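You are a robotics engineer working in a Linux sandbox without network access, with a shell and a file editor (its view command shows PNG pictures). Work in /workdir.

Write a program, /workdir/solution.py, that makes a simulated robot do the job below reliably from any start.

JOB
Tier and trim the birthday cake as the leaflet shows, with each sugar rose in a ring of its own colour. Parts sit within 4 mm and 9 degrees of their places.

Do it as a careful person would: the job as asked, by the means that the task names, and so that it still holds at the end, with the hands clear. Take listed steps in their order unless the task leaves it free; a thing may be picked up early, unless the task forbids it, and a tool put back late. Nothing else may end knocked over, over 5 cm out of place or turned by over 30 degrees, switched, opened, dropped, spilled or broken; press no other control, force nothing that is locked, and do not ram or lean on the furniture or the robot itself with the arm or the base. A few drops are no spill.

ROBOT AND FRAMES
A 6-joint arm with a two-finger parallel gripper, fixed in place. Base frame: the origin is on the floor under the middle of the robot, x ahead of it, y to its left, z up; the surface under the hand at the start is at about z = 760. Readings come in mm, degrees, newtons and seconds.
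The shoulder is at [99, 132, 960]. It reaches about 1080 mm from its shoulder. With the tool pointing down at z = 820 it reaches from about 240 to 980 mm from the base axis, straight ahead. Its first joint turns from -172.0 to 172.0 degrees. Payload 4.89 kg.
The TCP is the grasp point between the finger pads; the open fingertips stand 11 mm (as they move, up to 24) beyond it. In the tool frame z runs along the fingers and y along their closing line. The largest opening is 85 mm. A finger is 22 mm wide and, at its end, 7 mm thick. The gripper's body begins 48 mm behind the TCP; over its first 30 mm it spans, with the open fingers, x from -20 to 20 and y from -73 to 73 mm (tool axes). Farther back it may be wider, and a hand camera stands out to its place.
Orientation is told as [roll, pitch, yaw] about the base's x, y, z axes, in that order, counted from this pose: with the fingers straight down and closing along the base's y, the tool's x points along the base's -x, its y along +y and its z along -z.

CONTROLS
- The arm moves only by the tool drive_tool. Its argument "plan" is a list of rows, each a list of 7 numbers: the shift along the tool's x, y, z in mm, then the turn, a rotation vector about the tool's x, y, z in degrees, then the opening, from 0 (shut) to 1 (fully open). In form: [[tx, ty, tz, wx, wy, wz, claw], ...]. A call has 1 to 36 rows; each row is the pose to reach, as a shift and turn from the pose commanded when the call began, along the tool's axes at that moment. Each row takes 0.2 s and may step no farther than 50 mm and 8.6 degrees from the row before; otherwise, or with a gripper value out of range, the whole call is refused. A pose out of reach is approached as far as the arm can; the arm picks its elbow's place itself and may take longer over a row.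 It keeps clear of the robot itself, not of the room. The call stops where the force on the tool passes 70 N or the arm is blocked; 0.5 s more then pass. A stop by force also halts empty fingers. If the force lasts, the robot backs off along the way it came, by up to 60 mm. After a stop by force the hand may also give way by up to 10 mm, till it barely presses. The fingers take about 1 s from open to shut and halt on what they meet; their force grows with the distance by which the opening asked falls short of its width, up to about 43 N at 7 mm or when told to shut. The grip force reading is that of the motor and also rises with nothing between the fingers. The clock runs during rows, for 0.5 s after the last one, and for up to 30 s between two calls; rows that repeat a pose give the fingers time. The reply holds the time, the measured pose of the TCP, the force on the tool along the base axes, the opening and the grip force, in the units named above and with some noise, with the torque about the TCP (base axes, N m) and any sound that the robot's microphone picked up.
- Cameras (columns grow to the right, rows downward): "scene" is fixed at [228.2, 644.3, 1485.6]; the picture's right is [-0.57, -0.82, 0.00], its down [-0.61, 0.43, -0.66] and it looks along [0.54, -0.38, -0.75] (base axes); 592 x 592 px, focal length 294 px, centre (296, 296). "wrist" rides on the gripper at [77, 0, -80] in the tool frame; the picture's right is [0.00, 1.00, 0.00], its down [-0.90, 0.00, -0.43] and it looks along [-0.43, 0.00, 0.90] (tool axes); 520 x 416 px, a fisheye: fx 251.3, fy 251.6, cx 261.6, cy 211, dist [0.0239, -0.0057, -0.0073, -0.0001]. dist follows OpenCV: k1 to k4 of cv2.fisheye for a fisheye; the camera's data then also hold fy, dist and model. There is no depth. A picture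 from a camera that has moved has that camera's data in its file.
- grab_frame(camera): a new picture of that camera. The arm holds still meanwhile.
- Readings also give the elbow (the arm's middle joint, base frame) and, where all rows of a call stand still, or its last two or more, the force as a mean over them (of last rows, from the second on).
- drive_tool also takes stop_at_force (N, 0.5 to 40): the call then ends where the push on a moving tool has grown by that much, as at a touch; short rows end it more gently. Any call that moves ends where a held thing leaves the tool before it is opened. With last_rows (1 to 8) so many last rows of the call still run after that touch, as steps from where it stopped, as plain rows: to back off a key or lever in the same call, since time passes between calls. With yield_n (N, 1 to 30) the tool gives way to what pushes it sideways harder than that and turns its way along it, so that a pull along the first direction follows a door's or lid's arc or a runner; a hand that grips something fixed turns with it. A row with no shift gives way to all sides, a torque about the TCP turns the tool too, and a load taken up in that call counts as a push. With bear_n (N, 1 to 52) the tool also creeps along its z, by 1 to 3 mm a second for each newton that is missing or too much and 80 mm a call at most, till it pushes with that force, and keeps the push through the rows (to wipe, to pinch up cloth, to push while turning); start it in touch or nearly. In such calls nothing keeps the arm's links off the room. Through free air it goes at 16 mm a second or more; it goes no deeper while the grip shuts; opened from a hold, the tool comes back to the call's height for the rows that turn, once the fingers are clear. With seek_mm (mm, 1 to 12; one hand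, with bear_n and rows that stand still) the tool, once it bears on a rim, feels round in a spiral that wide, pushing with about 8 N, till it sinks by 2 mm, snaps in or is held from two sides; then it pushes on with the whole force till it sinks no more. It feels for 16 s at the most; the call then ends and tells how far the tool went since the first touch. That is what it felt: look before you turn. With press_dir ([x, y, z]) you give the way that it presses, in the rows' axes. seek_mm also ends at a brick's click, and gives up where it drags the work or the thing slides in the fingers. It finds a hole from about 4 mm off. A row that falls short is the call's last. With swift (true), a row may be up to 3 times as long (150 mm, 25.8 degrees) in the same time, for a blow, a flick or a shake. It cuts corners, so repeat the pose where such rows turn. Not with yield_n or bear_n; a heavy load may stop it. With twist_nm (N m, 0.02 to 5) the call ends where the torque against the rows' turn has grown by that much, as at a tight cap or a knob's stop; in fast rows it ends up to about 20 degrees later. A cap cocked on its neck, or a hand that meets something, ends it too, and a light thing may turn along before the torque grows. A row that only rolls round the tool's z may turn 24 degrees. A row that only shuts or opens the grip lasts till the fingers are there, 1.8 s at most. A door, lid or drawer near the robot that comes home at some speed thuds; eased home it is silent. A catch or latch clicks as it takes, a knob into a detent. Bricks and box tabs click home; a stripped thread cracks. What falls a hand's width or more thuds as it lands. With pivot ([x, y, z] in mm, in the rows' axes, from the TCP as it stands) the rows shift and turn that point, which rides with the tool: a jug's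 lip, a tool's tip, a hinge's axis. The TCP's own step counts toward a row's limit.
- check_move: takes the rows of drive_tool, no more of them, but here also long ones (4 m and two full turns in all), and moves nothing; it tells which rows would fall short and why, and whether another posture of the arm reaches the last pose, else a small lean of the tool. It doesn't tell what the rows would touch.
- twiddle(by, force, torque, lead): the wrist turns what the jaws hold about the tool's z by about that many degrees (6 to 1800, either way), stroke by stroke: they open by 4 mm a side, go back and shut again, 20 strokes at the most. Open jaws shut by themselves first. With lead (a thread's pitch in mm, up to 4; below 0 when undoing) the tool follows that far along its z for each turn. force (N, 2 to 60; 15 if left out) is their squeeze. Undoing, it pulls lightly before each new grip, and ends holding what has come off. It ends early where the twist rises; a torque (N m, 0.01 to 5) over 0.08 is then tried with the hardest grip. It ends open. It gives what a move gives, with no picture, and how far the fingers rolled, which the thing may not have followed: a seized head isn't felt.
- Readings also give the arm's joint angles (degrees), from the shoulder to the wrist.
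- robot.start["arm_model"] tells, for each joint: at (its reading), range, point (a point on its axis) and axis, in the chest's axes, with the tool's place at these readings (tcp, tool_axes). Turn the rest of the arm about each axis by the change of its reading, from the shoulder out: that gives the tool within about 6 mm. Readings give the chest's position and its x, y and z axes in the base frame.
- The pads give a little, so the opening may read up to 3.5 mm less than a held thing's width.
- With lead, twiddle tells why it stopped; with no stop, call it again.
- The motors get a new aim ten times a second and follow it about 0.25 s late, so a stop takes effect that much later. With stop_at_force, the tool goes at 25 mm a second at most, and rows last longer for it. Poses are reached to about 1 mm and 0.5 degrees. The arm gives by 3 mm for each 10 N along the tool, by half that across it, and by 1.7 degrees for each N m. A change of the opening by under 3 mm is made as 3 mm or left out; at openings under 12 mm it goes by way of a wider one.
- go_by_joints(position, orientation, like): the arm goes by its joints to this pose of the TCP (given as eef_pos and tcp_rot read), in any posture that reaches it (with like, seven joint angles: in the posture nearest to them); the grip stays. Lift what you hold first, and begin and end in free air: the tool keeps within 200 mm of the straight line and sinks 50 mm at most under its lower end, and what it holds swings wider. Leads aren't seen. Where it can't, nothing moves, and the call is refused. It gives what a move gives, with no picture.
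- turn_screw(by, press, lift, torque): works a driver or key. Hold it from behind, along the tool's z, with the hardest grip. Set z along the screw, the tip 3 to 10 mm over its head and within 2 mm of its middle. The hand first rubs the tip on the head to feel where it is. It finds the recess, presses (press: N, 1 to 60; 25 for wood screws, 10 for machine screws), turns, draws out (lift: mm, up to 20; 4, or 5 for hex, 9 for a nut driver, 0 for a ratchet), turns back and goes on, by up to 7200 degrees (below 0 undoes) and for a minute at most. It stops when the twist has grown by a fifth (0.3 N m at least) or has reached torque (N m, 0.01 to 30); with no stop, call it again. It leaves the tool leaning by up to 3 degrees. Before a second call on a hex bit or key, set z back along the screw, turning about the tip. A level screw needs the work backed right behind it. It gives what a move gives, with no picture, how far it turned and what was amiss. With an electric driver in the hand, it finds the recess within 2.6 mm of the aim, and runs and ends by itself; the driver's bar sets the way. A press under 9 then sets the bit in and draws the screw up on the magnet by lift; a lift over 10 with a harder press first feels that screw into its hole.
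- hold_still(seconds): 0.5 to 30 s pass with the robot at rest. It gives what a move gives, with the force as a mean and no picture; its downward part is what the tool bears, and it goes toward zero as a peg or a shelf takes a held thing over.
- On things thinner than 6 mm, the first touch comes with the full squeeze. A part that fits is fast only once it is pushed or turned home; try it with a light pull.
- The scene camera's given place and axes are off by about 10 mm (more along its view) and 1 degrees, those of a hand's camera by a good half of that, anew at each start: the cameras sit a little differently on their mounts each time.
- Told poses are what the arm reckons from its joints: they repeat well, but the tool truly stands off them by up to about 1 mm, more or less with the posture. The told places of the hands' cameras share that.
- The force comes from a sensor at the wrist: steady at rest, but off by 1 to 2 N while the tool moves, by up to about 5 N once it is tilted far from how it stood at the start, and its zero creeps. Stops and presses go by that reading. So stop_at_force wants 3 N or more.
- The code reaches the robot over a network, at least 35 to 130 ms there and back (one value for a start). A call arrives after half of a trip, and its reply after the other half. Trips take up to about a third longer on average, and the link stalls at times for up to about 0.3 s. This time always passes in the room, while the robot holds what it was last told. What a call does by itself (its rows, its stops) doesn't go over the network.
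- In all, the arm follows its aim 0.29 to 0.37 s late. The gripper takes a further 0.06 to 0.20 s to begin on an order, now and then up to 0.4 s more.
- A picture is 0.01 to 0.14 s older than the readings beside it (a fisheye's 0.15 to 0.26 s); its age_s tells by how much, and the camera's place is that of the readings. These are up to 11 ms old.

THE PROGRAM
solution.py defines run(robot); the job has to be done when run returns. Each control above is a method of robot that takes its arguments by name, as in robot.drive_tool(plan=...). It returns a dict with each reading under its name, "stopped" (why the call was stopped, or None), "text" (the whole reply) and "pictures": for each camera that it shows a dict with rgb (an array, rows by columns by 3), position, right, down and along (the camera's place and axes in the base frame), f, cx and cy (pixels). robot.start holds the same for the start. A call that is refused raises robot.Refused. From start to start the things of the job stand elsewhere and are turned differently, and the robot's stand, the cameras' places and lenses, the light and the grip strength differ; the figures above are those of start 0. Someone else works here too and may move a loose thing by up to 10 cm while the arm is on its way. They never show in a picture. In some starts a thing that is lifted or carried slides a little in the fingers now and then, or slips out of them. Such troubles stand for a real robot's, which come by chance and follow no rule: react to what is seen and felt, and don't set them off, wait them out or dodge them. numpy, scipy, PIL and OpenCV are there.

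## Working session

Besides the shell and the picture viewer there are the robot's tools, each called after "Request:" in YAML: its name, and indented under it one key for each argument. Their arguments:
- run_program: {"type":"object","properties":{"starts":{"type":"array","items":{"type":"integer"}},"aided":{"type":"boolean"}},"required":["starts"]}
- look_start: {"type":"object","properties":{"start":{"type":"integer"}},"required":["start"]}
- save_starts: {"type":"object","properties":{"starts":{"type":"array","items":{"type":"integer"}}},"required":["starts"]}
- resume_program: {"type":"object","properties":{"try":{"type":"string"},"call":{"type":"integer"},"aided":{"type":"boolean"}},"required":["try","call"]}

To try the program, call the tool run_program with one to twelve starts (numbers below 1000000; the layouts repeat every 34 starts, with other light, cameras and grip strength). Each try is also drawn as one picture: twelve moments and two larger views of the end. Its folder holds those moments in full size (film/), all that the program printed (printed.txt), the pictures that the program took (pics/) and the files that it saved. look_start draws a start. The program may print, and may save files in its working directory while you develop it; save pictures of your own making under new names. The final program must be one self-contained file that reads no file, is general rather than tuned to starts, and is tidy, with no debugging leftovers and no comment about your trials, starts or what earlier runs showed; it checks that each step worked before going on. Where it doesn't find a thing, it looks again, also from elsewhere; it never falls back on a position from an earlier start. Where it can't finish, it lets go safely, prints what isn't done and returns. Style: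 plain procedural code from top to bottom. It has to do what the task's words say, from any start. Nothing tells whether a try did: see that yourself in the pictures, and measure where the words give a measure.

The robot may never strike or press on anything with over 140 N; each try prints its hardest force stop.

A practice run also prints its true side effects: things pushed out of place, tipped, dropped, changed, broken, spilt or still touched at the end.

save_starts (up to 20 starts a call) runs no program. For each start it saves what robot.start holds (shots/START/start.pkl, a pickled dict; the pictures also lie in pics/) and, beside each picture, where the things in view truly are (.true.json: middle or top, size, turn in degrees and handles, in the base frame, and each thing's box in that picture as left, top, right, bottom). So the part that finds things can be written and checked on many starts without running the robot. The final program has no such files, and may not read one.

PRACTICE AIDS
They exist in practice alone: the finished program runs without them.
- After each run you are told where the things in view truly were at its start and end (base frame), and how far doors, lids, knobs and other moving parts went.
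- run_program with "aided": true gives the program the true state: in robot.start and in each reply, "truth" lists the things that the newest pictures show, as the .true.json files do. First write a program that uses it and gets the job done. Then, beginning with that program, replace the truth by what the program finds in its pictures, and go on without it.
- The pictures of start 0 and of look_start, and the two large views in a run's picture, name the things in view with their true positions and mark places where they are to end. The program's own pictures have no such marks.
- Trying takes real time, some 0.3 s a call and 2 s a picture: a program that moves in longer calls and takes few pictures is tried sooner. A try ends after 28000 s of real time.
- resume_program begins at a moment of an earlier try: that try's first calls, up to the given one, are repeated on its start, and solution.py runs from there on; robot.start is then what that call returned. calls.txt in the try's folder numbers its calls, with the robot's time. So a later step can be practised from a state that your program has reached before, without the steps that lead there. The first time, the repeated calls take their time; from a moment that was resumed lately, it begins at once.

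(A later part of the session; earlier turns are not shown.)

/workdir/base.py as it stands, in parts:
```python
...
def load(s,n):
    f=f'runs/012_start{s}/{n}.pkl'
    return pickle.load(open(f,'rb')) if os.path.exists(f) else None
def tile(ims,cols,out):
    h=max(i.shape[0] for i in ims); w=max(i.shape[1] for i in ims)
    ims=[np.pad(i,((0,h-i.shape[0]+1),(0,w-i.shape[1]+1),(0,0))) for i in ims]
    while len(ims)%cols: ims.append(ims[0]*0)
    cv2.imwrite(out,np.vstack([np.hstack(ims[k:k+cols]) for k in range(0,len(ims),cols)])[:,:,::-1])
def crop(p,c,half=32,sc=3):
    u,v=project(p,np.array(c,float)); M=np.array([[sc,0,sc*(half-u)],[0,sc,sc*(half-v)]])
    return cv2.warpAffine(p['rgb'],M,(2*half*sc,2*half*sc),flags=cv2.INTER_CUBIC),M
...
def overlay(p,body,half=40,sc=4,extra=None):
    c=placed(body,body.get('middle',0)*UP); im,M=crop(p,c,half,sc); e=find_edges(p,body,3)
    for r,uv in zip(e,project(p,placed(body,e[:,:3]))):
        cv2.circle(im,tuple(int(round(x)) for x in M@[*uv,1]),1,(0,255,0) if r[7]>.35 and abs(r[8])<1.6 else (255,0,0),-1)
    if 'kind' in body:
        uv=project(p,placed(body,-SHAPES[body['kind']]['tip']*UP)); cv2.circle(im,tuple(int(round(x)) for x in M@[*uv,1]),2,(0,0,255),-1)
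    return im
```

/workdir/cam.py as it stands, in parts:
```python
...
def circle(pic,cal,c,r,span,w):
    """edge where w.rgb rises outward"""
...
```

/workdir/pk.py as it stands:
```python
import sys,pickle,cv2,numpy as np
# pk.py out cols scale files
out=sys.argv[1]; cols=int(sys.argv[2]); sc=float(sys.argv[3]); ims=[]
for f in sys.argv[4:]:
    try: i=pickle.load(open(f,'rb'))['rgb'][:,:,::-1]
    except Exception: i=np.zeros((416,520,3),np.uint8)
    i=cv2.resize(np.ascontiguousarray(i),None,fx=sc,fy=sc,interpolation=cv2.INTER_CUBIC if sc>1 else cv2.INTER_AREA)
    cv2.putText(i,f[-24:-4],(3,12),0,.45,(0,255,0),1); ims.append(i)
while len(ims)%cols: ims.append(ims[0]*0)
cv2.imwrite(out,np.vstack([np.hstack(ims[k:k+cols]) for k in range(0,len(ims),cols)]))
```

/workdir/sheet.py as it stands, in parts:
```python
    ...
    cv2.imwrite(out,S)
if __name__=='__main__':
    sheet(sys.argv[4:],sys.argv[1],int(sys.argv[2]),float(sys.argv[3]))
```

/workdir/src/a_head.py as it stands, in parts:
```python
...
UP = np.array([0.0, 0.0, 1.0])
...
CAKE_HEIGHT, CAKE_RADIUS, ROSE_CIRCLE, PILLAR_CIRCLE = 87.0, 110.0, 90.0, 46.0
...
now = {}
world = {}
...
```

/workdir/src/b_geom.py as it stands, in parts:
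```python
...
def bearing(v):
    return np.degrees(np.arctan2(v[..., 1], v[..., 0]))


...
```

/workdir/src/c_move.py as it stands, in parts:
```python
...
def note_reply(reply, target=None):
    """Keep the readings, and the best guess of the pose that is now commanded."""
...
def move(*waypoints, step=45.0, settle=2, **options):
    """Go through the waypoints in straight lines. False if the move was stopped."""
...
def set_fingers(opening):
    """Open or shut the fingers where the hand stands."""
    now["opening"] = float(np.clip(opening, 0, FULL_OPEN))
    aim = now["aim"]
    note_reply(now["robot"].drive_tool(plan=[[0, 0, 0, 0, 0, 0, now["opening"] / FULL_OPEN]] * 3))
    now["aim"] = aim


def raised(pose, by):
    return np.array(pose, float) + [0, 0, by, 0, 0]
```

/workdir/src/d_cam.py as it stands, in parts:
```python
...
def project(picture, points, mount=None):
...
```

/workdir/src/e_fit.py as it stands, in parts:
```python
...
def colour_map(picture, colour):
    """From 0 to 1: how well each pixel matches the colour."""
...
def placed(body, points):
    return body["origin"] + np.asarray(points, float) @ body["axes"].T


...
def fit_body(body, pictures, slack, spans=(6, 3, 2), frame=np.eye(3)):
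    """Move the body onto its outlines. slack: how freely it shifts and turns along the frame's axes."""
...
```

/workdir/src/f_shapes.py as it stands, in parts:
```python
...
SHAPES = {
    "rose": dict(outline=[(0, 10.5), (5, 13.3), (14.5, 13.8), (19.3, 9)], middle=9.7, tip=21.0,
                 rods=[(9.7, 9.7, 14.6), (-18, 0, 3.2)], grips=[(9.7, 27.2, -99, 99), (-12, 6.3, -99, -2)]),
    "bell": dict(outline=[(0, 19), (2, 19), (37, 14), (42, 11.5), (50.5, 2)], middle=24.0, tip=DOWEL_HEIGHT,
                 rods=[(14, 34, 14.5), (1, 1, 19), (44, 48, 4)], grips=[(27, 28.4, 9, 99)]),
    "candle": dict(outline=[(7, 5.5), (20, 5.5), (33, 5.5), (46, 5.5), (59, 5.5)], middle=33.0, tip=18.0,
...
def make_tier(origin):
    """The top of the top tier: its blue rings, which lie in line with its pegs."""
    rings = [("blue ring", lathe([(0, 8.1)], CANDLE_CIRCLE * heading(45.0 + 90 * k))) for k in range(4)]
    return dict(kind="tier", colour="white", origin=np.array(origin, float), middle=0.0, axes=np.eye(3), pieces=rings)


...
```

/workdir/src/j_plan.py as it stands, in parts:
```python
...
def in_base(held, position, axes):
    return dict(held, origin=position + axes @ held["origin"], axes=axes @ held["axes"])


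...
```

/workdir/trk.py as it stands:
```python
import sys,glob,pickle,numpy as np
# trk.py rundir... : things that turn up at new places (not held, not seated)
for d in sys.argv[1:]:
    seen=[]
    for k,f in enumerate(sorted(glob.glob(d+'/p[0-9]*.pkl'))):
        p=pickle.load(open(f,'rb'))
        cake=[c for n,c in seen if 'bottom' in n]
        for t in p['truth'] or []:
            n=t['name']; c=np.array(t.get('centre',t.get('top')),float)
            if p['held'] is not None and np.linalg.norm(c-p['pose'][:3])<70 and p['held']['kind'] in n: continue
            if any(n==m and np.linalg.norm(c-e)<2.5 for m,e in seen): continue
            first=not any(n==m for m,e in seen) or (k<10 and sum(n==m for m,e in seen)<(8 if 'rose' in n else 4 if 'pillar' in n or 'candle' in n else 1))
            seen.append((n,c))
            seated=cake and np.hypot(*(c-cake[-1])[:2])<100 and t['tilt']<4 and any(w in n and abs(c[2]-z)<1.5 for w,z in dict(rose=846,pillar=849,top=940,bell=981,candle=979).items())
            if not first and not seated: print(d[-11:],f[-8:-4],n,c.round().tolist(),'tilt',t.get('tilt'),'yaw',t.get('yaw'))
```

```bash
cd /workdir; python trk.py runs/014_start* | head -30; for s in 1 3 4 6 7 8; do echo S$s; grep -E 'squeeze|tier|SETBACK|insert.*False' runs/014_start$s/log.txt | grep -v 'locate tier' | cut -c1-110; done
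```

```text
/014_start1 p017 sugar rose [541.0, -191.0, 773.0] tilt 88 yaw 119.0
/014_start3 p017 sugar rose [610.0, -333.0, 773.0] tilt 88 yaw -88.0
/014_start4 p017 sugar rose [645.0, -227.0, 773.0] tilt 88 yaw -148.0
/014_start6 p017 sugar rose [575.0, -227.0, 773.0] tilt 88 yaw -29.0
/014_start7 p023 cake candle [719.0, -212.0, 807.0] tilt 0 yaw -92.0
/014_start7 p025 sugar rose [575.0, -371.0, 773.0] tilt 88 yaw -121.0
/014_start7 p037 sugar rose [700.0, 224.0, 846.0] tilt 0 yaw 51.0
/014_start7 p049 sugar rose [698.0, 96.0, 846.0] tilt 0 yaw -126.0
/014_start7 p055 sugar rose [725.0, 160.0, 846.0] tilt 0 yaw -93.0
/014_start7 p061 sugar rose [636.0, 251.0, 846.0] tilt 0 yaw -88.0
/014_start7 p067 sugar rose [546.0, 162.0, 846.0] tilt 0 yaw -94.0
/014_start7 p073 sugar rose [635.0, 71.0, 846.0] tilt 0 yaw 75.0
/014_start7 p081 cake pillar [668.0, 194.0, 850.0] tilt 0 yaw -91.0
/014_start7 p087 cake pillar [603.0, 195.0, 850.0] tilt 0 yaw -90.0
/014_start7 p099 cake pillar [667.0, 129.0, 850.0] tilt 0 yaw -91.0
/014_start7 p106 top cake tier [636.0, 162.0, 940.0] tilt 0 yaw -1.0
/014_start7 p113 cake bell [635.0, 162.0, 981.0] tilt 0 yaw 32.0
/014_start7 p120 cake candle [664.0, 132.0, 979.0] tilt 0 yaw -117.0
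/014_start7 p126 cake candle [665.0, 190.0, 979.0] tilt 0 yaw -30.0
S1
557 == tier white [-76.7, 338.8, 68.2] [-0.0, -0.0, 1.0] 0.95 None grip [188.2, 0.0] 16.0 0.03 12.0 True
567 squeeze 12.0 5.2 14.1
570 HAND lifted tier tool off [-0.8, 0.1, -1.4] tilt 0.5 1 w 13.4 4.8
577 HAND over tier tool off [-0.8, 0.5, -0.8] tilt 0.26 0 w 13.4 4.9
583 tier down True 0.81
593 tier [0.4, 0.1, -0.5] 0.99 0.05
S3
104 SETBACK the rose has been moved
576 == tier white [-41.9, 271.2, 68.1] [0.0, -0.01, 1.0] 0.95 None grip [178.3, 0.0] 16.0 -0.03 12.0 True
586 squeeze 12.0 7.0 13.7
589 HAND lifted tier tool off [-1.0, -0.5, -0.9] tilt 0.3 0 w 13.7 6.2
596 HAND over tier tool off [-1.2, 1.7, 0.1] tilt 0.55 0 w 13.7 6.2
602 tier down True 0.75
612 tier [-0.1, 0.4, -0.5] 0.99 0.17
S4
326 SETBACK the rose is not where it was
562 == tier white [-41.6, 269.4, 67.8] [-0.0, -0.0, 1.0] 0.95 None grip [-0.5, 0.0] 16.0 -0.2 12.0 True
573 squeeze 12.0 7.9 13.1
576 HAND lifted tier tool off [-0.6, -0.4, -0.2] tilt 0.79 1 w 13.1 7.3
583 HAND over tier tool off [-0.2, -0.7, -0.3] tilt 0.15 0 w 13.1 7.8
588 tier down False 6.79
598 tier [0.2, 0.2, -1.2] 0.99 0.29
S6
543 == tier white [-118.5, 323.6, 67.2] [-0.04, 0.0, 1.0] 0.99 None grip [5.7, 0.0] 16.0 -2.36 12.0 True
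554 squeeze 12.0 9.6 13.2
559 squeeze 13.0 2.0 13.9
563 squeeze 12.0 5.9 12.9
566 HAND lifted tier tool off [1.7, 1.1, -0.3] tilt 2.76 3 w 12.9 6.1
573 HAND over tier tool off [0.5, 1.9, -0.5] tilt 0.6 0 w 12.9 5.4
578 tier down False 9.51
587 tier [0.1, -2.0, -2.7] 0.77 4.4
655 insert 0 False 12.11 [-2.1, -0.2, 13.4] stopped in row 14: the force on the tool changed by as much as was
656 insert 0 False 10.81 [-1.0, 0.2, 6.7] stopped in row 5: the force on the tool changed by as much as was as
663 insert 3 False 12.31 [-1.1, -0.4, 4.7] stopped in row 13: the force on the tool changed by as much as was 
674 SETBACK the tier is not where it was
700 insert 0 False 20.37 [-0.7, 0.5, 0.5] stopped in row 5: the force on the tool changed by as much as was as
704 insert 3 False 20.17 [-1.6, 0.3, 1.9] stopped in row 6: the force on the tool changed by as much as was as
710 insert -3 False 4.27 [0.2, 0.7, 1.3] stopped in row 15: the force on the tool changed by as much as was as
719 SETBACK the tier is not where it was
749 insert 0 False 7.9 [0.2, -0.7, 0.7] stopped in row 15: the force on the tool changed by as much as was ask
757 SETBACK the tier is not where it was
796 SETBACK the tier is not where it was
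S7
62 SETBACK there is no room to grip the rose
75 SETBACK there is no room to grip the rose
575 == tier white [-70.9, 336.7, 68.2] [-0.01, -0.0, 1.0] 0.9 None grip [37.0, 0.0] 16.0 -0.34 12.0 True
586 squeeze 12.0 6.9 13.5
589 HAND lifted tier tool off [-0.1, 0.3, -1.1] tilt 0.52 0 w 13.5 6.5
596 HAND over tier tool off [0.1, 0.3, -1.5] tilt 0.19 1 w 13.5 6.0
602 tier down True 1.02
612 tier [-0.0, 0.6, -0.7] 0.99 0.1
S8
218 SETBACK there is no room to grip the rose
233 SETBACK there is no room to grip the rose
252 SETBACK there is no room to grip the rose
266 SETBACK there is no room to grip the rose
```

```bash
cd /workdir; grep -A75 '== tier' runs/014_start6/log.txt | cut -c1-130 | head -48; python - <<'E'
import pickle,glob
for f in sorted(glob.glob('runs/014_start6/p*.pkl'))[96:125]:
    p=pickle.load(open(f,'rb'))
    print(f[-8:-4],[(t['centre'],t['tilt'],t['yaw']) for t in p['truth'] if 'top cake' in t['name']])
E
```

```text
543 == tier white [-118.5, 323.6, 67.2] [-0.04, 0.0, 1.0] 0.99 None grip [5.7, 0.0] 16.0 -2.36 12.0 True
546   pic 95 [516.0, 625.0, 905.0, 6.0, -0.0]
546 hover 0.94 0.94 129 [0.0, -0.0, 0.0]
554 squeeze 12.0 9.6 13.2
559 squeeze 13.0 2.0 13.9
563 squeeze 12.0 5.9 12.9
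563 grip 12.9 5.9 [-0.0, 0.2, 0.0]
566   pic 96 [516.0, 625.0, 905.0, 5.0, 0.0]
566 HAND lifted tier tool off [1.7, 1.1, -0.3] tilt 2.76 3 w 12.9 6.1
566 seat [635.8, 301.7, 984.9, -0.3, -2.5] 1.5
573   pic 97 [636.0, 302.0, 1022.0, -0.0, -2.0]
573 HAND over tier tool off [0.5, 1.9, -0.5] tilt 0.6 0 w 12.9 5.4
578 tier down False 9.51
583   pic 98 [611.0, 302.0, 1057.0, -0.0, 11.0]
587   pic 99 [636.0, 326.0, 1057.0, -90.0, 11.0]
587 tier [0.1, -2.0, -2.7] 0.77 4.4
591   pic 100 [811.0, -5.0, 882.0, -90.0, 16.0]
595   pic 101 [780.0, -28.0, 882.0, -15.0, 16.0]
595 == bell brass [175.7, -339.1, -1.1] [0.0, 0.0, 1.0] 0.86 None grip [-15.0, 0.0] 28.4 0.0 5.89 True
598   pic 102 [811.0, -38.0, 844.0, -15.0, -0.0]
598 hover 0.77 0.77 62 [0.2, 0.2, 0.2]
604 grip 28.7 40.0 [0.5, 0.5, -0.0]
606   pic 103 [811.0, -37.0, 844.0, -15.0, -0.0]
606 HAND lifted bell tool off [0.2, 0.8, -1.5] tilt 0.51 0 w 28.7 39.9
606 seat [635.6, 299.4, 988.5, -15.0, 0.3] 1.5
612   pic 104 [636.0, 299.0, 1043.0, -15.0, 0.0]
612 HAND over bell tool off [0.5, 0.5, -0.9] tilt 0.22 0 w 28.7 40.2
619 insert 0 True 1.37 [-0.0, 0.2, 0.5] None
624   pic 105 [598.0, 309.0, 1075.0, -15.0, 11.0]
624 locate tier [0.4, 0.3, 0.0] 0.6
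624 seated [1.3, 0.2, -1.1] 0.89
628   pic 106 [691.0, -70.0, 916.0, -30.0, 16.0]
632   pic 107 [728.0, -54.0, 916.0, -105.0, 16.0]
632 == candle blue [84.4, -387.2, 25.2] [0.0, 0.0, 1.0] 0.96 None grip [-105.0, 20.0] 10.8 20.0 12.0 True
634   pic 108 [721.0, -82.0, 887.0, -105.0, 20.0]
634 hover 0.89 0.91 83 [-0.2, 0.0, -0.1]
640 grip 10.9 28.6 [0.5, 0.4, 0.5]
643   pic 109 [720.0, -83.0, 886.0, -105.0, 20.0]
643 HAND lifted candle tool off [117.6, -24.6, 8.8] tilt 0.0 0 w 10.9 28.6
643 seat [609.2, 273.0, 1003.9, -135.0, 19.9] 1.5
649   pic 110 [610.0, 274.0, 1047.0, -135.0, 20.0]
649 HAND over candle tool off [21.6, 222.2, 213.8] tilt 0.39 0 w 10.9 28.5
655 insert 0 False 12.11 [-2.1, -0.2, 13.4] stopped in row 14: the force on the tool changed by as much as was asked; the commande
656 insert 0 False 10.81 [-1.0, 0.2, 6.7] stopped in row 5: the force on the tool changed by as much as was asked; the commanded p
663 insert 3 False 12.31 [-1.1, -0.4, 4.7] stopped in row 13: the force on the tool changed by as much as was asked; the commanded
665 insert 3 True 0.81 [-1.2, -1.3, 1.3] None
674   pic 111 [603.0, 304.0, 1094.0, -30.0, 23.0]
674 locate tier [0.2, -0.1, 0.0] 0.44
p097 [([635.0, 304.0, 977.0], 0, 90.0)]
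p098 [([635.0, 304.0, 940.0], 0, 89.0)]
p099 [([635.0, 304.0, 940.0], 0, 89.0)]
p100 [([635.0, 304.0, 940.0], 0, 89.0)]
p101 [([635.0, 304.0, 940.0], 0, 89.0)]
p102 [([635.0, 304.0, 940.0], 0, 89.0)]
p103 [([635.0, 304.0, 940.0], 0, 89.0)]
p104 [([635.0, 304.0, 940.0], 0, 89.0)]
p105 [([635.0, 304.0, 940.0], 0, 89.0)]
p106 [([635.0, 304.0, 940.0], 0, 89.0)]
p107 [([635.0, 304.0, 940.0], 0, 89.0)]
p108 [([635.0, 304.0, 940.0], 0, 89.0)]
p109 [([635.0, 304.0, 940.0], 0, 89.0)]
p110 [([635.0, 304.0, 940.0], 0, 89.0)]
p111 [([635.0, 304.0, 940.0], 0, 89.0)]
p112 [([635.0, 304.0, 940.0], 0, 89.0)]
p113 [([635.0, 304.0, 940.0], 0, 89.0)]
p114 [([635.0, 304.0, 940.0], 0, 89.0)]
p115 [([635.0, 304.0, 940.0], 0, 89.0)]
p116 [([635.0, 304.0, 940.0], 0, 89.0)]
p117 [([635.0, 304.0, 940.0], 0, 89.0)]
p118 [([635.0, 304.0, 940.0], 0, 89.0)]
p119 [([635.0, 304.0, 940.0], 0, 89.0)]
p120 [([635.0, 304.0, 940.0], 0, 89.0)]
p121 [([635.0, 304.0, 940.0], 0, 89.0)]
p122 [([635.0, 304.0, 940.0], 0, 89.0)]
p123 [([635.0, 304.0, 940.0], 0, 89.0)]
p124 [([635.0, 304.0, 940.0], 0, 89.0)]
p125 [([635.0, 304.0, 940.0], 0, 89.0)]
```

```bash
cd /workdir; cat >> base.py <<'E'
def use(run,s,k):
    p=pickle.load(open(f'runs/{run:03d}_start{s}/p{k:03d}.pkl','rb'))
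    now.update(mount=p['mount'],white=p['white'],pose=p['pose'],held=p['held'])
    if p['cake'] is not None:
        world.update(cake=p['cake'],table=p['cake']['origin'][2]-CAKE_HEIGHT)
    return p
def log(*a): pass
E
cat > y1.py <<'E'
exec(open('base.py').read())
P=[use(14,6,k) for k in (98,99)]
c=world['cake']; g=dict(make_tier(c['origin']+110*UP),axes=c['axes'])
t=fit_body(g,P,[3,3,3,2,2,3]); print(t['origin']-g['origin'],t['match'])
ims=[]
for p in P:
    b=dict(t); b.pop('kind'); ims.append(overlay(p,b,90,3))
    ims.append((np.dstack([crop(dict(p,rgb=(colour_map(p,'blue ring')*255).astype(np.uint8)),t['origin'],90,3)[0]]*3)))
tile(ims,2,'v/a.png')
E
python y1.py
```

```text
[ 0.1 -2.  -2.7] 0.7711442786069652
```

View /workdir/v/a.png

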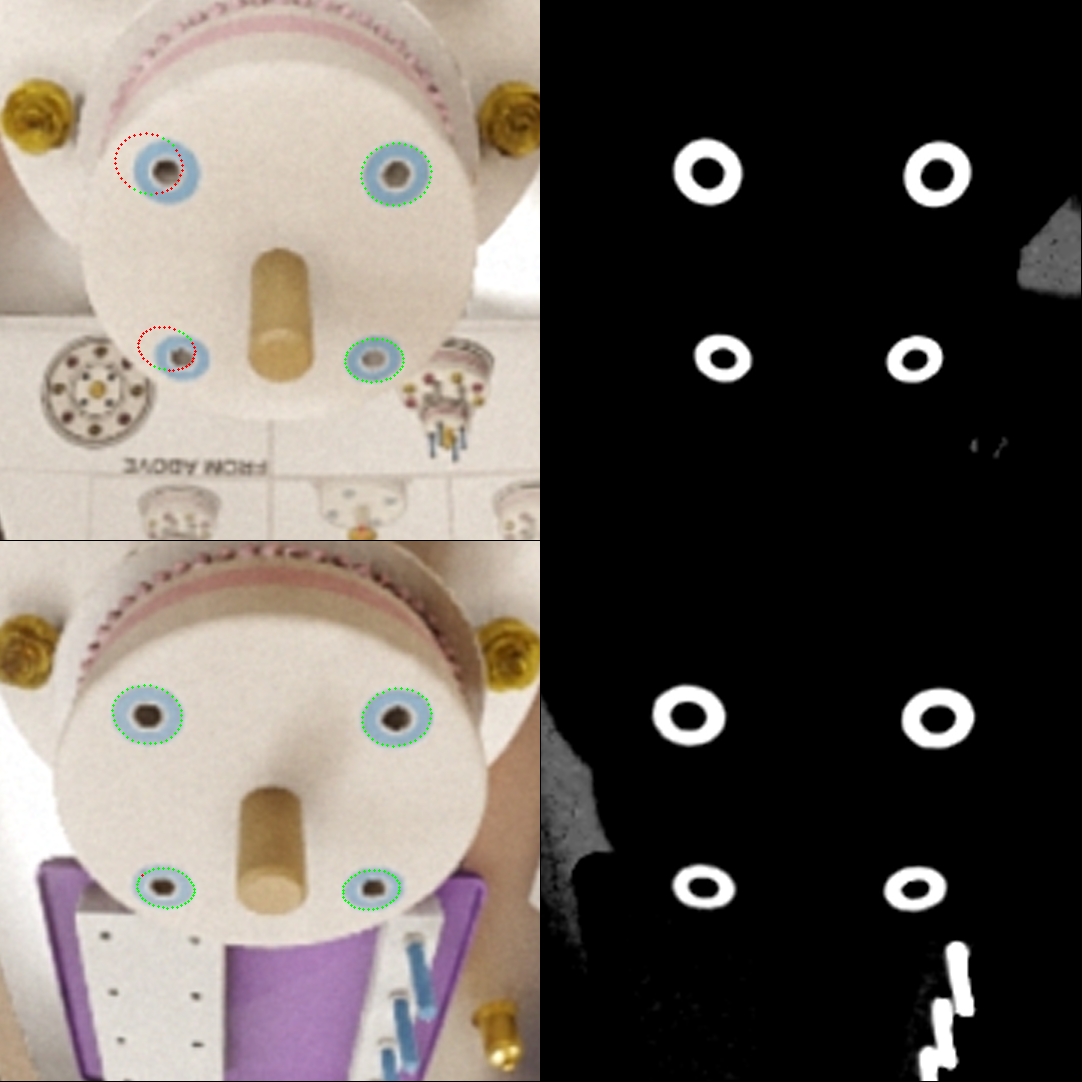

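```bash
cd /workdir; cat > y1.py <<'E'
exec(open('base.py').read())
P=[use(14,6,k) for k in (98,99,105,111)]
c=world['cake']; g=dict(make_tier(c['origin']+110*UP),axes=c['axes'])
print(c['origin'],bearing(c['axes'][:,0]))
for p in P:
  for sl in [3,3,3,2,2,3],[3,3,3,0,0,3],[3,3,0,0,0,3]:
    t=fit_body(g,[p],sl,(12,6,3,2)); print(t['origin']-g['origin'],t['axes'][:,2]*57,round(bearing(t['axes'][:,0]),1),round(t['match'],2))
  print(p['age_s'])
for sl in [3,3,3,2,2,3],[3,3,3,0,0,3],[3,3,0,0,0,3]:
    t=fit_body(g,P[:2],sl,(12,6,3,2)); print(t['origin']-g['origin'],t['axes'][:,2]*57,round(bearing(t['axes'][:,0]),1),round(t['match'],2))
E
python y1.py
```

```text
[635.3 301.6 846.9] -0.45353011515551883
[  7.9   0.6 -12.2] [-5.   0.6 56.8] -0.9 0.97
[ 6.3  0.6 -9.8] [ 0.  0. 57.] -0.3 0.72
[-0.5 -2.1  0. ] [ 0.  0. 57.] -0.6 0.56
0.22
[ 0.1 -1.5 -1.9] [-0.1 -4.9 56.8] -0.5 0.97
[ 0.1 -4.3 -5.9] [ 0.  0. 57.] -0.9 0.7
[ 0.1 -1.7  0. ] [ 0.  0. 57.] -0.6 0.57
0.212
[  7.6  -1.9 -12.4] [-5.1 -0.9 56.8] -0.3 0.86
[ 5.9 -1.2 -9.5] [ 0.  0. 57.] -1.8 0.66
[-0.7 -2.   0. ] [ 0.  0. 57.] -0.6 0.57
0.219
[  9.   -3.3 -14.3] [-6.8 -2.1 56.6] 0.4 0.68
[ 4.2 -2.6 -5.9] [ 0.  0. 57.] -0.1 0.52
[ 0.  -1.9  0. ] [ 0.  0. 57.] -0.5 0.49
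0.216
[ 0.1 -2.  -2.8] [-0.1 -4.4 56.8] -0.5 0.77
[ 0.6 -1.6 -2.6] [ 0.  0. 57.] -1.0 0.57
[-0.1 -1.9  0. ] [ 0.  0. 57.] -0.5 0.58
```

```bash
cd /workdir; awk '$2>544 && $2<556' runs/014_start6/calls.txt; awk '$2>628 && $2<639' runs/013_start11/calls.txt;  cat build.sh
```

```text
282 545.9 s drive_tool
283 546.0 s grab_frame
284 546.8 s drive_tool
285 550.1 s drive_tool
286 552.4 s drive_tool
287 553.6 s hold_still
288 555.2 s drive_tool
327 629.7 s drive_tool
328 629.7 s grab_frame
329 630.6 s drive_tool
330 633.8 s drive_tool
331 635.4 s drive_tool
332 636.6 s hold_still
333 638.2 s drive_tool
#!/bin/sh
cat src/*.py dev.py "$@" > solution.py && python -c "import ast;ast.parse(open('solution.py').read())"
```

```bash
cd /workdir; cat > e5.py <<'E'


def run(robot):
    now.update(robot=robot, opening=27., held=None, mount=np.zeros(6), shoulder=np.array([60,0,960.]))
    note_reply(robot.start)
    def tier():
        r=robot.grab_frame(camera='wrist'); t=[t for t in r['truth'] if 'top cake' in t['name']][0]
        return t['centre'],t['tilt'],t['size']
    def still():
        r=robot.hold_still(seconds=1.0); note_reply(r); return r['gripper_force'],r['grip_width'],now['force'].round(1).tolist()
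    p0=now['pose'].copy()
    print(still(),tier())
    for asked in 15,14.5,14,13.5,13:
        set_fingers(asked); a=now['reply']['gripper_force']; s=still()
        move(raised(p0,3),step=3); s2=still()
        print(asked,a,s,s2,tier())
        move(p0,step=3); set_fingers(24)
E
./build.sh e5.py
```

```text
(no output)
```

Request:
resume_program:
  try: "013_start11"
  call: 330
  aided: true

```text
start 11: the program ran to its end; ended at 679 s after 37 calls; force stops 0; side effects: none; picture: runs/015_start11/film.png
truly, at the start (base frame, mm): bottom cake tier middle [600.0, 195.0, 803.0], turned -91.0 degrees; sugar rose middle [502.0, -12.0, 789.0], turned -91.0 degrees; sugar rose middle [501.0, -120.0, 789.0], turned -91.0 degrees; sugar rose middle [556.0, -66.0, 789.0], turned -91.0 degrees; sugar rose middle [802.0, -189.0, 780.0], turned -160.0 degrees; sugar rose middle [456.0, -67.0, 775.0], turned 97.0 degrees; sugar rose middle [460.0, -195.0, 777.0], turned 85.0 degrees; sugar rose middle [557.0, -12.0, 789.0], turned -91.0 degrees; sugar rose middle [595.0, -169.0, 784.0], turned 75.0 degrees; cake pillar middle [699.0, 569.0, 819.0], turned -91.0 degrees; cake pillar middle [698.0, 513.0, 819.0], turned -91.0 degrees; cake pillar middle [698.0, 457.0, 819.0], turned -91.0 degrees; cake pillar middle [697.0, 401.0, 819.0], turned -91.0 degrees; top cake tier middle [521.0, 545.0, 812.0], turned -45.0 degrees; cake bell middle [624.0, -94.0, 789.0], turned -91.0 degrees; cake candle middle [692.0, -14.0, 807.0], turned -91.0 degrees
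truly, at the end (base frame, mm): bottom cake tier middle [599.0, 195.0, 803.0], turned -91.0 degrees; sugar rose middle [536.0, 134.0, 846.0], turned -91.0 degrees; sugar rose middle [537.0, 260.0, 846.0], turned -103.0 degrees; sugar rose middle [663.0, 259.0, 846.0], turned 105.0 degrees; sugar rose middle [690.0, 195.0, 846.0], turned 75.0 degrees; sugar rose middle [599.0, 107.0, 846.0], turned 94.0 degrees; sugar rose middle [601.0, 287.0, 846.0], turned -89.0 degrees; sugar rose middle [510.0, 197.0, 846.0], turned 76.0 degrees; cake pillar middle [568.0, 229.0, 850.0], turned -90.0 degrees; cake pillar middle [632.0, 165.0, 850.0], turned -90.0 degrees; cake pillar middle [567.0, 164.0, 850.0], turned -101.0 degrees; cake pillar middle [633.0, 229.0, 850.0], turned -91.0 degrees; top cake tier middle [521.0, 544.0, 812.0], turned -45.0 degrees; cake bell middle [624.0, -94.0, 789.0], turned -91.0 degrees; cake candle middle [692.0, -14.0, 807.0], turned -91.0 degrees; cake candle middle [691.0, -68.0, 807.0], turned -91.0 degrees
(0.0, 26.9, [-0.4, -0.0, -0.0]) ([521.0, 545.0, 812.0], 0, [135.0, 135.0, 96.0])
15 1.8 (0.6, 15.7, [0.1, 0.2, 0.5]) (0.8, 15.7, [-0.5, -0.6, -1.7]) ([521.0, 545.0, 812.0], 0, [135.0, 135.0, 96.0])
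14.5 2.0 (1.8, 15.2, [-0.3, -0.2, -0.0]) (1.5, 15.2, [-0.6, -0.4, -2.0]) ([521.0, 545.0, 812.0], 0, [135.0, 135.0, 96.0])
14 3.4 (2.7, 14.7, [0.1, 0.0, 0.0]) (2.3, 14.7, [-0.2, -0.3, -3.1]) ([521.0, 545.0, 812.0], 0, [135.0, 135.0, 96.0])
13.5 2.5 (2.0, 14.7, [-0.1, -0.3, 0.0]) (2.5, 14.7, [-0.2, -0.4, -2.7]) ([521.0, 545.0, 812.0], 0, [135.0, 135.0, 96.0])
13 4.1 (3.5, 14.4, [-0.2, -0.4, -0.2]) (2.9, 14.4, [-0.0, -0.5, -3.8]) ([521.0, 545.0, 813.0], 0, [135.0, 135.0, 96.0])
```

Request:
resume_program:
  try: "014_start6"
  call: 285
  aided: true

```text
start 6: the program ran to its end; ended at 595 s after 37 calls; force stops 0; side effects: none; picture: runs/016_start6/film.png
truly, at the start (base frame, mm): bottom cake tier middle [635.0, 301.0, 803.0], turned -91.0 degrees; sugar rose middle [537.0, 86.0, 789.0], turned -92.0 degrees; sugar rose middle [532.0, -22.0, 789.0], turned -92.0 degrees; sugar rose middle [589.0, 30.0, 789.0], turned -92.0 degrees; sugar rose middle [469.0, -72.0, 780.0], turned -73.0 degrees; sugar rose middle [534.0, 32.0, 789.0], turned -92.0 degrees; sugar rose middle [783.0, 43.0, 780.0], turned -63.0 degrees; sugar rose middle [592.0, 84.0, 789.0], turned -92.0 degrees; sugar rose middle [650.0, -32.0, 784.0], turned -109.0 degrees; cake pillar middle [734.0, 675.0, 819.0], turned -91.0 degrees; cake pillar middle [734.0, 619.0, 819.0], turned -91.0 degrees; cake pillar middle [733.0, 563.0, 819.0], turned -91.0 degrees; cake pillar middle [732.0, 507.0, 819.0], turned -91.0 degrees; top cake tier middle [517.0, 627.0, 811.0], turned 96.0 degrees; cake bell middle [811.0, -36.0, 785.0], turned -40.0 degrees; cake candle middle [727.0, 78.0, 807.0], turned -92.0 degrees
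truly, at the end (base frame, mm): bottom cake tier middle [635.0, 301.0, 803.0], turned -91.0 degrees; sugar rose middle [572.0, 366.0, 846.0], turned -91.0 degrees; sugar rose middle [570.0, 240.0, 846.0], turned -91.0 degrees; sugar rose middle [699.0, 365.0, 846.0], turned 16.0 degrees; sugar rose middle [544.0, 303.0, 846.0], turned -91.0 degrees; sugar rose middle [725.0, 302.0, 846.0], turned -63.0 degrees; sugar rose middle [636.0, 393.0, 846.0], turned -94.0 degrees; sugar rose middle [635.0, 213.0, 846.0], turned -106.0 degrees; cake pillar middle [602.0, 336.0, 850.0], turned -91.0 degrees; cake pillar middle [667.0, 270.0, 850.0], turned -90.0 degrees; cake pillar middle [601.0, 270.0, 850.0], turned -91.0 degrees; cake pillar middle [668.0, 335.0, 850.0], turned -90.0 degrees; top cake tier middle [514.0, 626.0, 811.0], turned 96.0 degrees; pillar tray middle [638.0, 592.0, 779.0], turned -91.0 degrees; grocery tray middle [618.0, 557.0, 516.0], turned -1.0 degrees
(0.1, 26.7, [0.3, -0.1, 0.6]) ([517.0, 627.0, 811.0], 2, [135.0, 135.0, 96.0])
15 2.9 (1.7, 15.2, [1.2, -1.5, 0.8]) (2.0, 15.2, [0.4, 0.2, -2.4]) ([516.0, 627.0, 811.0], 2, [135.0, 135.0, 96.0])
14.5 2.8 (2.4, 15.2, [0.9, -0.3, 0.2]) (2.4, 15.2, [0.5, 0.3, -0.5]) ([516.0, 626.0, 811.0], 2, [135.0, 135.0, 96.0])
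14 0.1 (2.5, 14.9, [0.5, 0.2, -0.0]) (1.9, 14.5, [0.3, 0.4, 0.2]) ([515.0, 627.0, 811.0], 3, [135.0, 135.0, 96.0])
13.5 3.4 (3.2, 14.5, [0.6, 0.2, 0.6]) (2.3, 13.9, [0.9, -0.7, -3.8]) ([514.0, 627.0, 812.0], 1, [135.0, 135.0, 96.0])
13 6.2 (5.2, 13.5, [0.7, -0.5, -0.4]) (4.9, 13.5, [0.6, -0.2, -3.8]) ([515.0, 627.0, 812.0], 3, [135.0, 135.0, 96.0])
```

```bash
cd /workdir; awk '$2>520 && $2<529' runs/013_start0/calls.txt; cat > e5.py <<'E'


def run(robot):
    now.update(robot=robot, opening=27., held=None, mount=np.zeros(6), shoulder=np.array([60,0,960.]))
    note_reply(robot.start)
    def still():
        r=robot.hold_still(seconds=0.6); note_reply(r); return r['gripper_force'],r['grip_width'],round(now['force'][2],1)
    p0=now['pose'].copy()
    for asked in np.arange(13.7,11.6,-0.15):
        set_fingers(asked); a=now['reply']['gripper_force']; s=still()
        move(raised(p0,6),step=3); s2=still()
        print(round(asked,2),a,s,s2)
        move(p0,step=3); set_fingers(22)
E
./build.sh e5.py
```

```text
263 520.2 s drive_tool
264 520.2 s grab_frame
265 521.2 s drive_tool
266 524.6 s drive_tool
267 527.1 s drive_tool
268 528.3 s hold_still
```

Request:
resume_program:
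  try: "013_start0"
  call: 266
  aided: true

```text
start 0: the program ran to its end; ended at 647 s after 84 calls; force stops 0; side effects: none; picture: runs/017_start0/film.png
truly, at the start (base frame, mm): bottom cake tier middle [670.0, 337.0, 803.0], turned -91.0 degrees; sugar rose middle [573.0, 130.0, 789.0], turned -91.0 degrees; sugar rose middle [526.0, 18.0, 775.0], turned 85.0 degrees; sugar rose middle [627.0, 75.0, 789.0], turned -91.0 degrees; sugar rose middle [695.0, 38.0, 784.0], turned 26.0 degrees; sugar rose middle [697.0, -34.0, 784.0], turned -76.0 degrees; sugar rose middle [571.0, -32.0, 789.0], turned -91.0 degrees; sugar rose middle [628.0, 129.0, 789.0], turned -91.0 degrees; sugar rose middle [626.0, 21.0, 789.0], turned -91.0 degrees; cake pillar middle [770.0, 710.0, 819.0], turned -91.0 degrees; cake pillar middle [769.0, 654.0, 819.0], turned -91.0 degrees; cake pillar middle [768.0, 598.0, 819.0], turned -91.0 degrees; cake pillar middle [768.0, 542.0, 819.0], turned -91.0 degrees; top cake tier middle [556.0, 632.0, 812.0], turned 129.0 degrees; cake bell middle [865.0, -27.0, 785.0], turned 19.0 degrees; cake candle middle [763.0, 128.0, 807.0], turned -91.0 degrees
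truly, at the end (base frame, mm): bottom cake tier middle [670.0, 337.0, 803.0], turned -91.0 degrees; sugar rose middle [608.0, 403.0, 846.0], turned -90.0 degrees; sugar rose middle [605.0, 275.0, 846.0], turned 128.0 degrees; sugar rose middle [580.0, 340.0, 846.0], turned -90.0 degrees; cake pillar middle [638.0, 372.0, 850.0], turned -91.0 degrees; cake pillar middle [637.0, 306.0, 850.0], turned -91.0 degrees; top cake tier middle [556.0, 631.0, 812.0], turned 128.0 degrees; cake bell middle [865.0, -27.0, 785.0], turned 19.0 degrees; cake candle middle [761.0, -34.0, 807.0], turned -91.0 degrees; pillar tray middle [674.0, 627.0, 779.0], turned -91.0 degrees
13.7 4.7 (3.5, 14.4, np.float64(0.8)) (3.2, 14.4, np.float64(-4.8))
13.55 4.6 (3.3, 14.4, np.float64(-1.1)) (3.6, 14.4, np.float64(1.8))
13.4 4.6 (3.9, 14.4, np.float64(0.2)) (3.3, 14.4, np.float64(-4.0))
13.25 6.9 (5.6, 14.0, np.float64(0.2)) (5.9, 14.0, np.float64(-3.8))
13.1 6.1 (5.0, 14.0, np.float64(-0.1)) (4.7, 14.0, np.float64(-3.7))
12.95 7.0 (5.2, 14.0, np.float64(0.1)) (5.1, 14.0, np.float64(-4.9))
12.8 6.8 (5.8, 14.0, np.float64(-0.0)) (5.1, 14.0, np.float64(-4.4))
12.65 4.6 (4.6, 14.0, np.float64(-0.2)) (4.7, 14.0, np.float64(-4.3))
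12.5 9.4 (4.2, 13.6, np.float64(0.0)) (5.7, 14.0, np.float64(-3.9))
12.35 9.2 (7.9, 13.6, np.float64(0.0)) (8.0, 13.6, np.float64(-4.2))
12.2 8.7 (8.6, 13.6, np.float64(0.0)) (7.3, 13.6, np.float64(-4.1))
12.05 9.4 (7.5, 13.6, np.float64(-0.7)) (8.1, 13.2, np.float64(-3.3))
11.9 9.4 (8.3, 13.2, np.float64(-0.3)) (8.1, 13.2, np.float64(-3.5))
11.75 11.2 (8.6, 13.2, np.float64(-0.2)) (8.6, 13.2, np.float64(-4.3))
```

```bash
cd /workdir; grep -B8 -A3 SETBACK runs/014_start3/log.txt | cut -c1-150 | head -16; grep -B6 -A1 SETBACK runs/014_start4/log.txt | cut -c1-150;  grep -B6 -A1 SETBACK runs/014_start7/log.txt | cut -c1-150 | head -8; grep -B6 -A1 SETBACK runs/014_start8/log.txt | cut -c1-150 | head -8; grep survey runs/014_start[3478]/log.txt
```

```text
77 HAND lifted rose tool off [-0.4, 0.4, 0.3] tilt 88.65 89 w 26.4 24.2
77 lay [620.3, -334.2, 792.6, 0.0, -16.5] 0.0
90   pic 17 [659.0, -334.0, 869.0, 0.0, -24.0]
94   pic 18 [588.0, -334.0, 871.0, 0.0, 16.0]
98   pic 19 [612.0, -365.0, 870.0, 75.0, 16.0]
98 == rose pink [-60.3, -529.8, 12.7] [1.0, 0.0, 0.02] 0.82 0.64 grip [0.1, -65.0] 27.2 23.74 5.94 True
104   pic 20 [635.0, -334.0, 836.0, 0.0, -65.0]
104 hover 0.09 0.16 71 [0.1, -0.2, -0.2]
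104 SETBACK the rose has been moved
104   pic 21 [635.0, -334.0, 836.0, 0.0, -65.0]
107   pic 22 [658.0, -334.0, 869.0, 0.0, -24.0]
110   pic 23 [587.0, -334.0, 871.0, -0.0, 16.0]
310 locate cake [0.2, 0.2, 0.0] 0.97
310 seated [-0.7, -0.1, -1.1] 0.9
313   pic 54 [737.0, 16.0, 893.0, 90.0, 8.0]
316   pic 55 [709.0, -19.0, 870.0, 30.0, 16.0]
323   pic 56 [754.0, 13.0, 892.0, -135.0, 28.0]
326   pic 57 [719.0, -7.0, 892.0, -165.0, 8.0]
326 SETBACK the rose is not where it was
326   pic 58 [719.0, -7.0, 892.0, -165.0, 8.0]
36   pic 10 [565.0, -203.0, 950.0, 120.0, 1.0]
44   pic 11 [766.0, -128.0, 951.0, -90.0, 1.0]
44 survey ['bb', 'cb', 'cb', 'cb', 'cb', 'ry', 'ry', 'ry', 'rp', 'rp', 'ry', 'rp', 'rp']
52   pic 12 [501.0, -180.0, 878.0, -90.0, -4.0]
57   pic 13 [468.0, -177.0, 874.0, -0.0, 16.0]
62   pic 14 [491.0, -208.0, 874.0, 75.0, 16.0]
62 SETBACK there is no room to grip the rose
62   pic 15 [491.0, -208.0, 874.0, 75.0, 16.0]
199 locate cake [-0.1, 0.0, 0.0] 0.98
199 seated [0.3, 0.3, -0.4] 0.9
202   pic 36 [750.0, 3.0, 870.0, 15.0, 16.0]
208   pic 37 [766.0, -45.0, 878.0, -105.0, -12.0]
215   pic 38 [765.0, -16.0, 869.0, 60.0, 16.0]
218   pic 39 [783.0, 14.0, 938.0, 45.0, 8.0]
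218 SETBACK there is no room to grip the rose
218   pic 40 [783.0, 14.0, 938.0, 45.0, 8.0]
runs/014_start3/log.txt:44 survey ['bb', 'cb', 'cb', 'ry', 'cb', 'ry', 'rp', 'cb', 'ry', 'rp', 'ry', 'rp', 'rp']
runs/014_start4/log.txt:43 survey ['bb', 'cb', 'cb', 'cb', 'cb', 'ry', 'ry', 'ry', 'rp', 'rp', 'rp', 'rp', 'ry']
runs/014_start7/log.txt:44 survey ['bb', 'cb', 'cb', 'cb', 'cb', 'ry', 'ry', 'ry', 'rp', 'rp', 'ry', 'rp', 'rp']
runs/014_start8/log.txt:43 survey ['bb', 'cb', 'cb', 'cb', 'rp', 'ry', 'ry', 'cb', 'rp', 'rp', 'ry', 'rp', 'ry']
```

```bash
cd /workdir; python pk.py v/a.png 3 0.8 runs/014_start3/p020.pkl runs/014_start4/p05[45].pkl runs/014_start7/p013.pkl runs/014_start8/p03[68].pkl; python - <<'E'
import pickle
for s,k in (4,54),(7,13),(8,36):
    p=pickle.load(open(f'runs/014_start{s}/p{k:03d}.pkl','rb'))
    print(s,[(t['name'][-6:],t['centre'],t['tilt'],t['yaw']) for t in p['truth'] if t['centre'][2]<800 and 'pillar' not in t['name']])
E
```

```text
4 [('r rose', [547.0, 54.0, 780.0], 0, 163.0), ('r rose', [544.0, -52.0, 780.0], 0, -160.0), ('e bell', [728.0, 8.0, 789.0], 0, -90.0)]
7 [('r rose', [535.0, -43.0, 789.0], 0, -92.0), ('r rose', [491.0, -171.0, 777.0], 88, -123.0), ('r rose', [822.0, -133.0, 780.0], 0, 50.0), ('r rose', [630.0, -215.0, 784.0], 0, -128.0), ('r rose', [498.0, -98.0, 784.0], 0, 63.0), ('r rose', [529.0, -204.0, 789.0], 0, -92.0), ('r rose', [590.0, -45.0, 789.0], 0, -92.0), ('r rose', [586.0, -153.0, 789.0], 0, -92.0), ('e bell', [665.0, -171.0, 789.0], 0, 34.0)]
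8 [('r rose', [471.0, 41.0, 789.0], 0, -93.0), ('r rose', [776.0, 15.0, 780.0], 140, -81.0), ('r rose', [529.0, 92.0, 789.0], 0, -93.0), ('r rose', [523.0, -16.0, 789.0], 0, -93.0), ('e bell', [592.0, 8.0, 789.0], 0, -93.0)]
```

View /workdir/v/a.png

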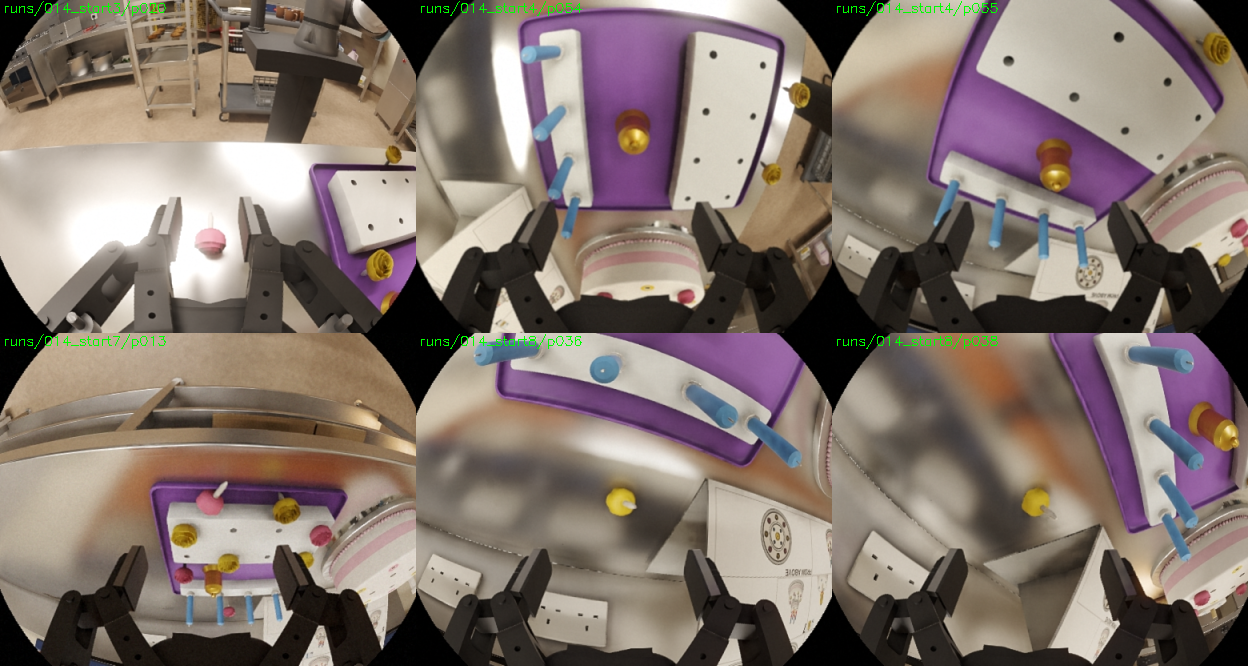

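```bash
cd /workdir; ls shots | tr '\n' ' '; ls shots/3/pics; cat > trk.py <<'E'
import sys,glob,pickle,json,re,numpy as np
# trk.py rundir... : things that turn up at new places (not held, not seated)
for d in sys.argv[1:]:
    s=int(re.findall(r'start(\d+)',d)[0]); seen=[]
    for f in glob.glob(f'shots/{s%34}/pics/*.true.json'):
        T=json.load(open(f)); T=T if isinstance(T,list) else T['things']
        seen+=[(t['name'],np.array(t.get('centre',t.get('top')),float)) for t in T]
    for k,f in enumerate(sorted(glob.glob(d+'/p[0-9]*.pkl'))):
        p=pickle.load(open(f,'rb'))
        cake=[c for n,c in seen if 'bottom cake' in n]
        for t in p['truth'] or []:
            n=t['name']; c=np.array(t.get('centre',t.get('top')),float)
            if p['held'] is not None and np.linalg.norm(c-p['pose'][:3])<70 and p['held']['kind'] in n: continue
            if any(n==m and np.linalg.norm(c-e)<2.5 for m,e in seen): continue
            first=not any(n==m for m,e in seen) or ('candle' in n and c[2]==807) or ('rose' in n and c[2]==773 and t['tilt']==88)
            seen.append((n,c))
            seated=cake and np.hypot(*(c-cake[-1])[:2])<100 and t['tilt']<4 and any(w in n and abs(c[2]-z)<1.5 for w,z in dict(rose=846,pillar=849,top=940,bell=981,candle=979).items())
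            if not first and not seated: print(d[-11:],f[-8:-4],n,c.round().tolist(),'tilt',t.get('tilt'),'yaw',t.get('yaw'))
E
python trk.py runs/01[34]_start* | head -30
```

```text
0 1 10 11 12 13 14 15 16 17 18 19 2 20 21 22 23 3 4 5 6 7 8 9 000_scene.json
000_scene.png
000_scene.true.json
000_wrist.json
000_wrist.png
000_wrist.true.json
```

```bash
cd /workdir; cat > y2.py <<'E'
exec(open('base.py').read())
import re
def overs(run,s):
    L=open(f'runs/{run:03d}_start{s}/log.txt').read().split('\n'); out=[]
    for a,b in zip(L,L[1:]):
        if 'HAND over' in b: out.append(int(a.split()[2]))
    return out
if __name__=='__main__':
  ims=[]
  for run,s,idx in (14,1,(0,1,8,9,12,13,14)),(13,5,(0,8)),(13,0,(0,)),(13,11,(4,)),(14,4,(10,)):
    ks=overs(run,s)
    for i in idx:
        p=use(run,s,ks[i]); h=p['held']; b=in_base(h,*p['hand'])
        im=cv2.resize(p['rgb'][130:380,160:360],None,fx=1.5,fy=1.5,interpolation=cv2.INTER_CUBIC)
        for z in (-SHAPES[h['kind']]['tip']*(h['kind']!='bell'),0):
            u,v=project(p,placed(b,z*UP)); cv2.circle(im,(int((u-160+.5)*1.5),int((v-130+.5)*1.5)),2,(255,0,0),-1)
        cv2.putText(im,f"{s} {h['kind']} {p['pose'][4]:.0f}",(3,12),0,.5,(0,160,0),1); ims.append(im)
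  tile(ims,4,'v/a.png')
E
python y2.py
```

```text
(no output)
```

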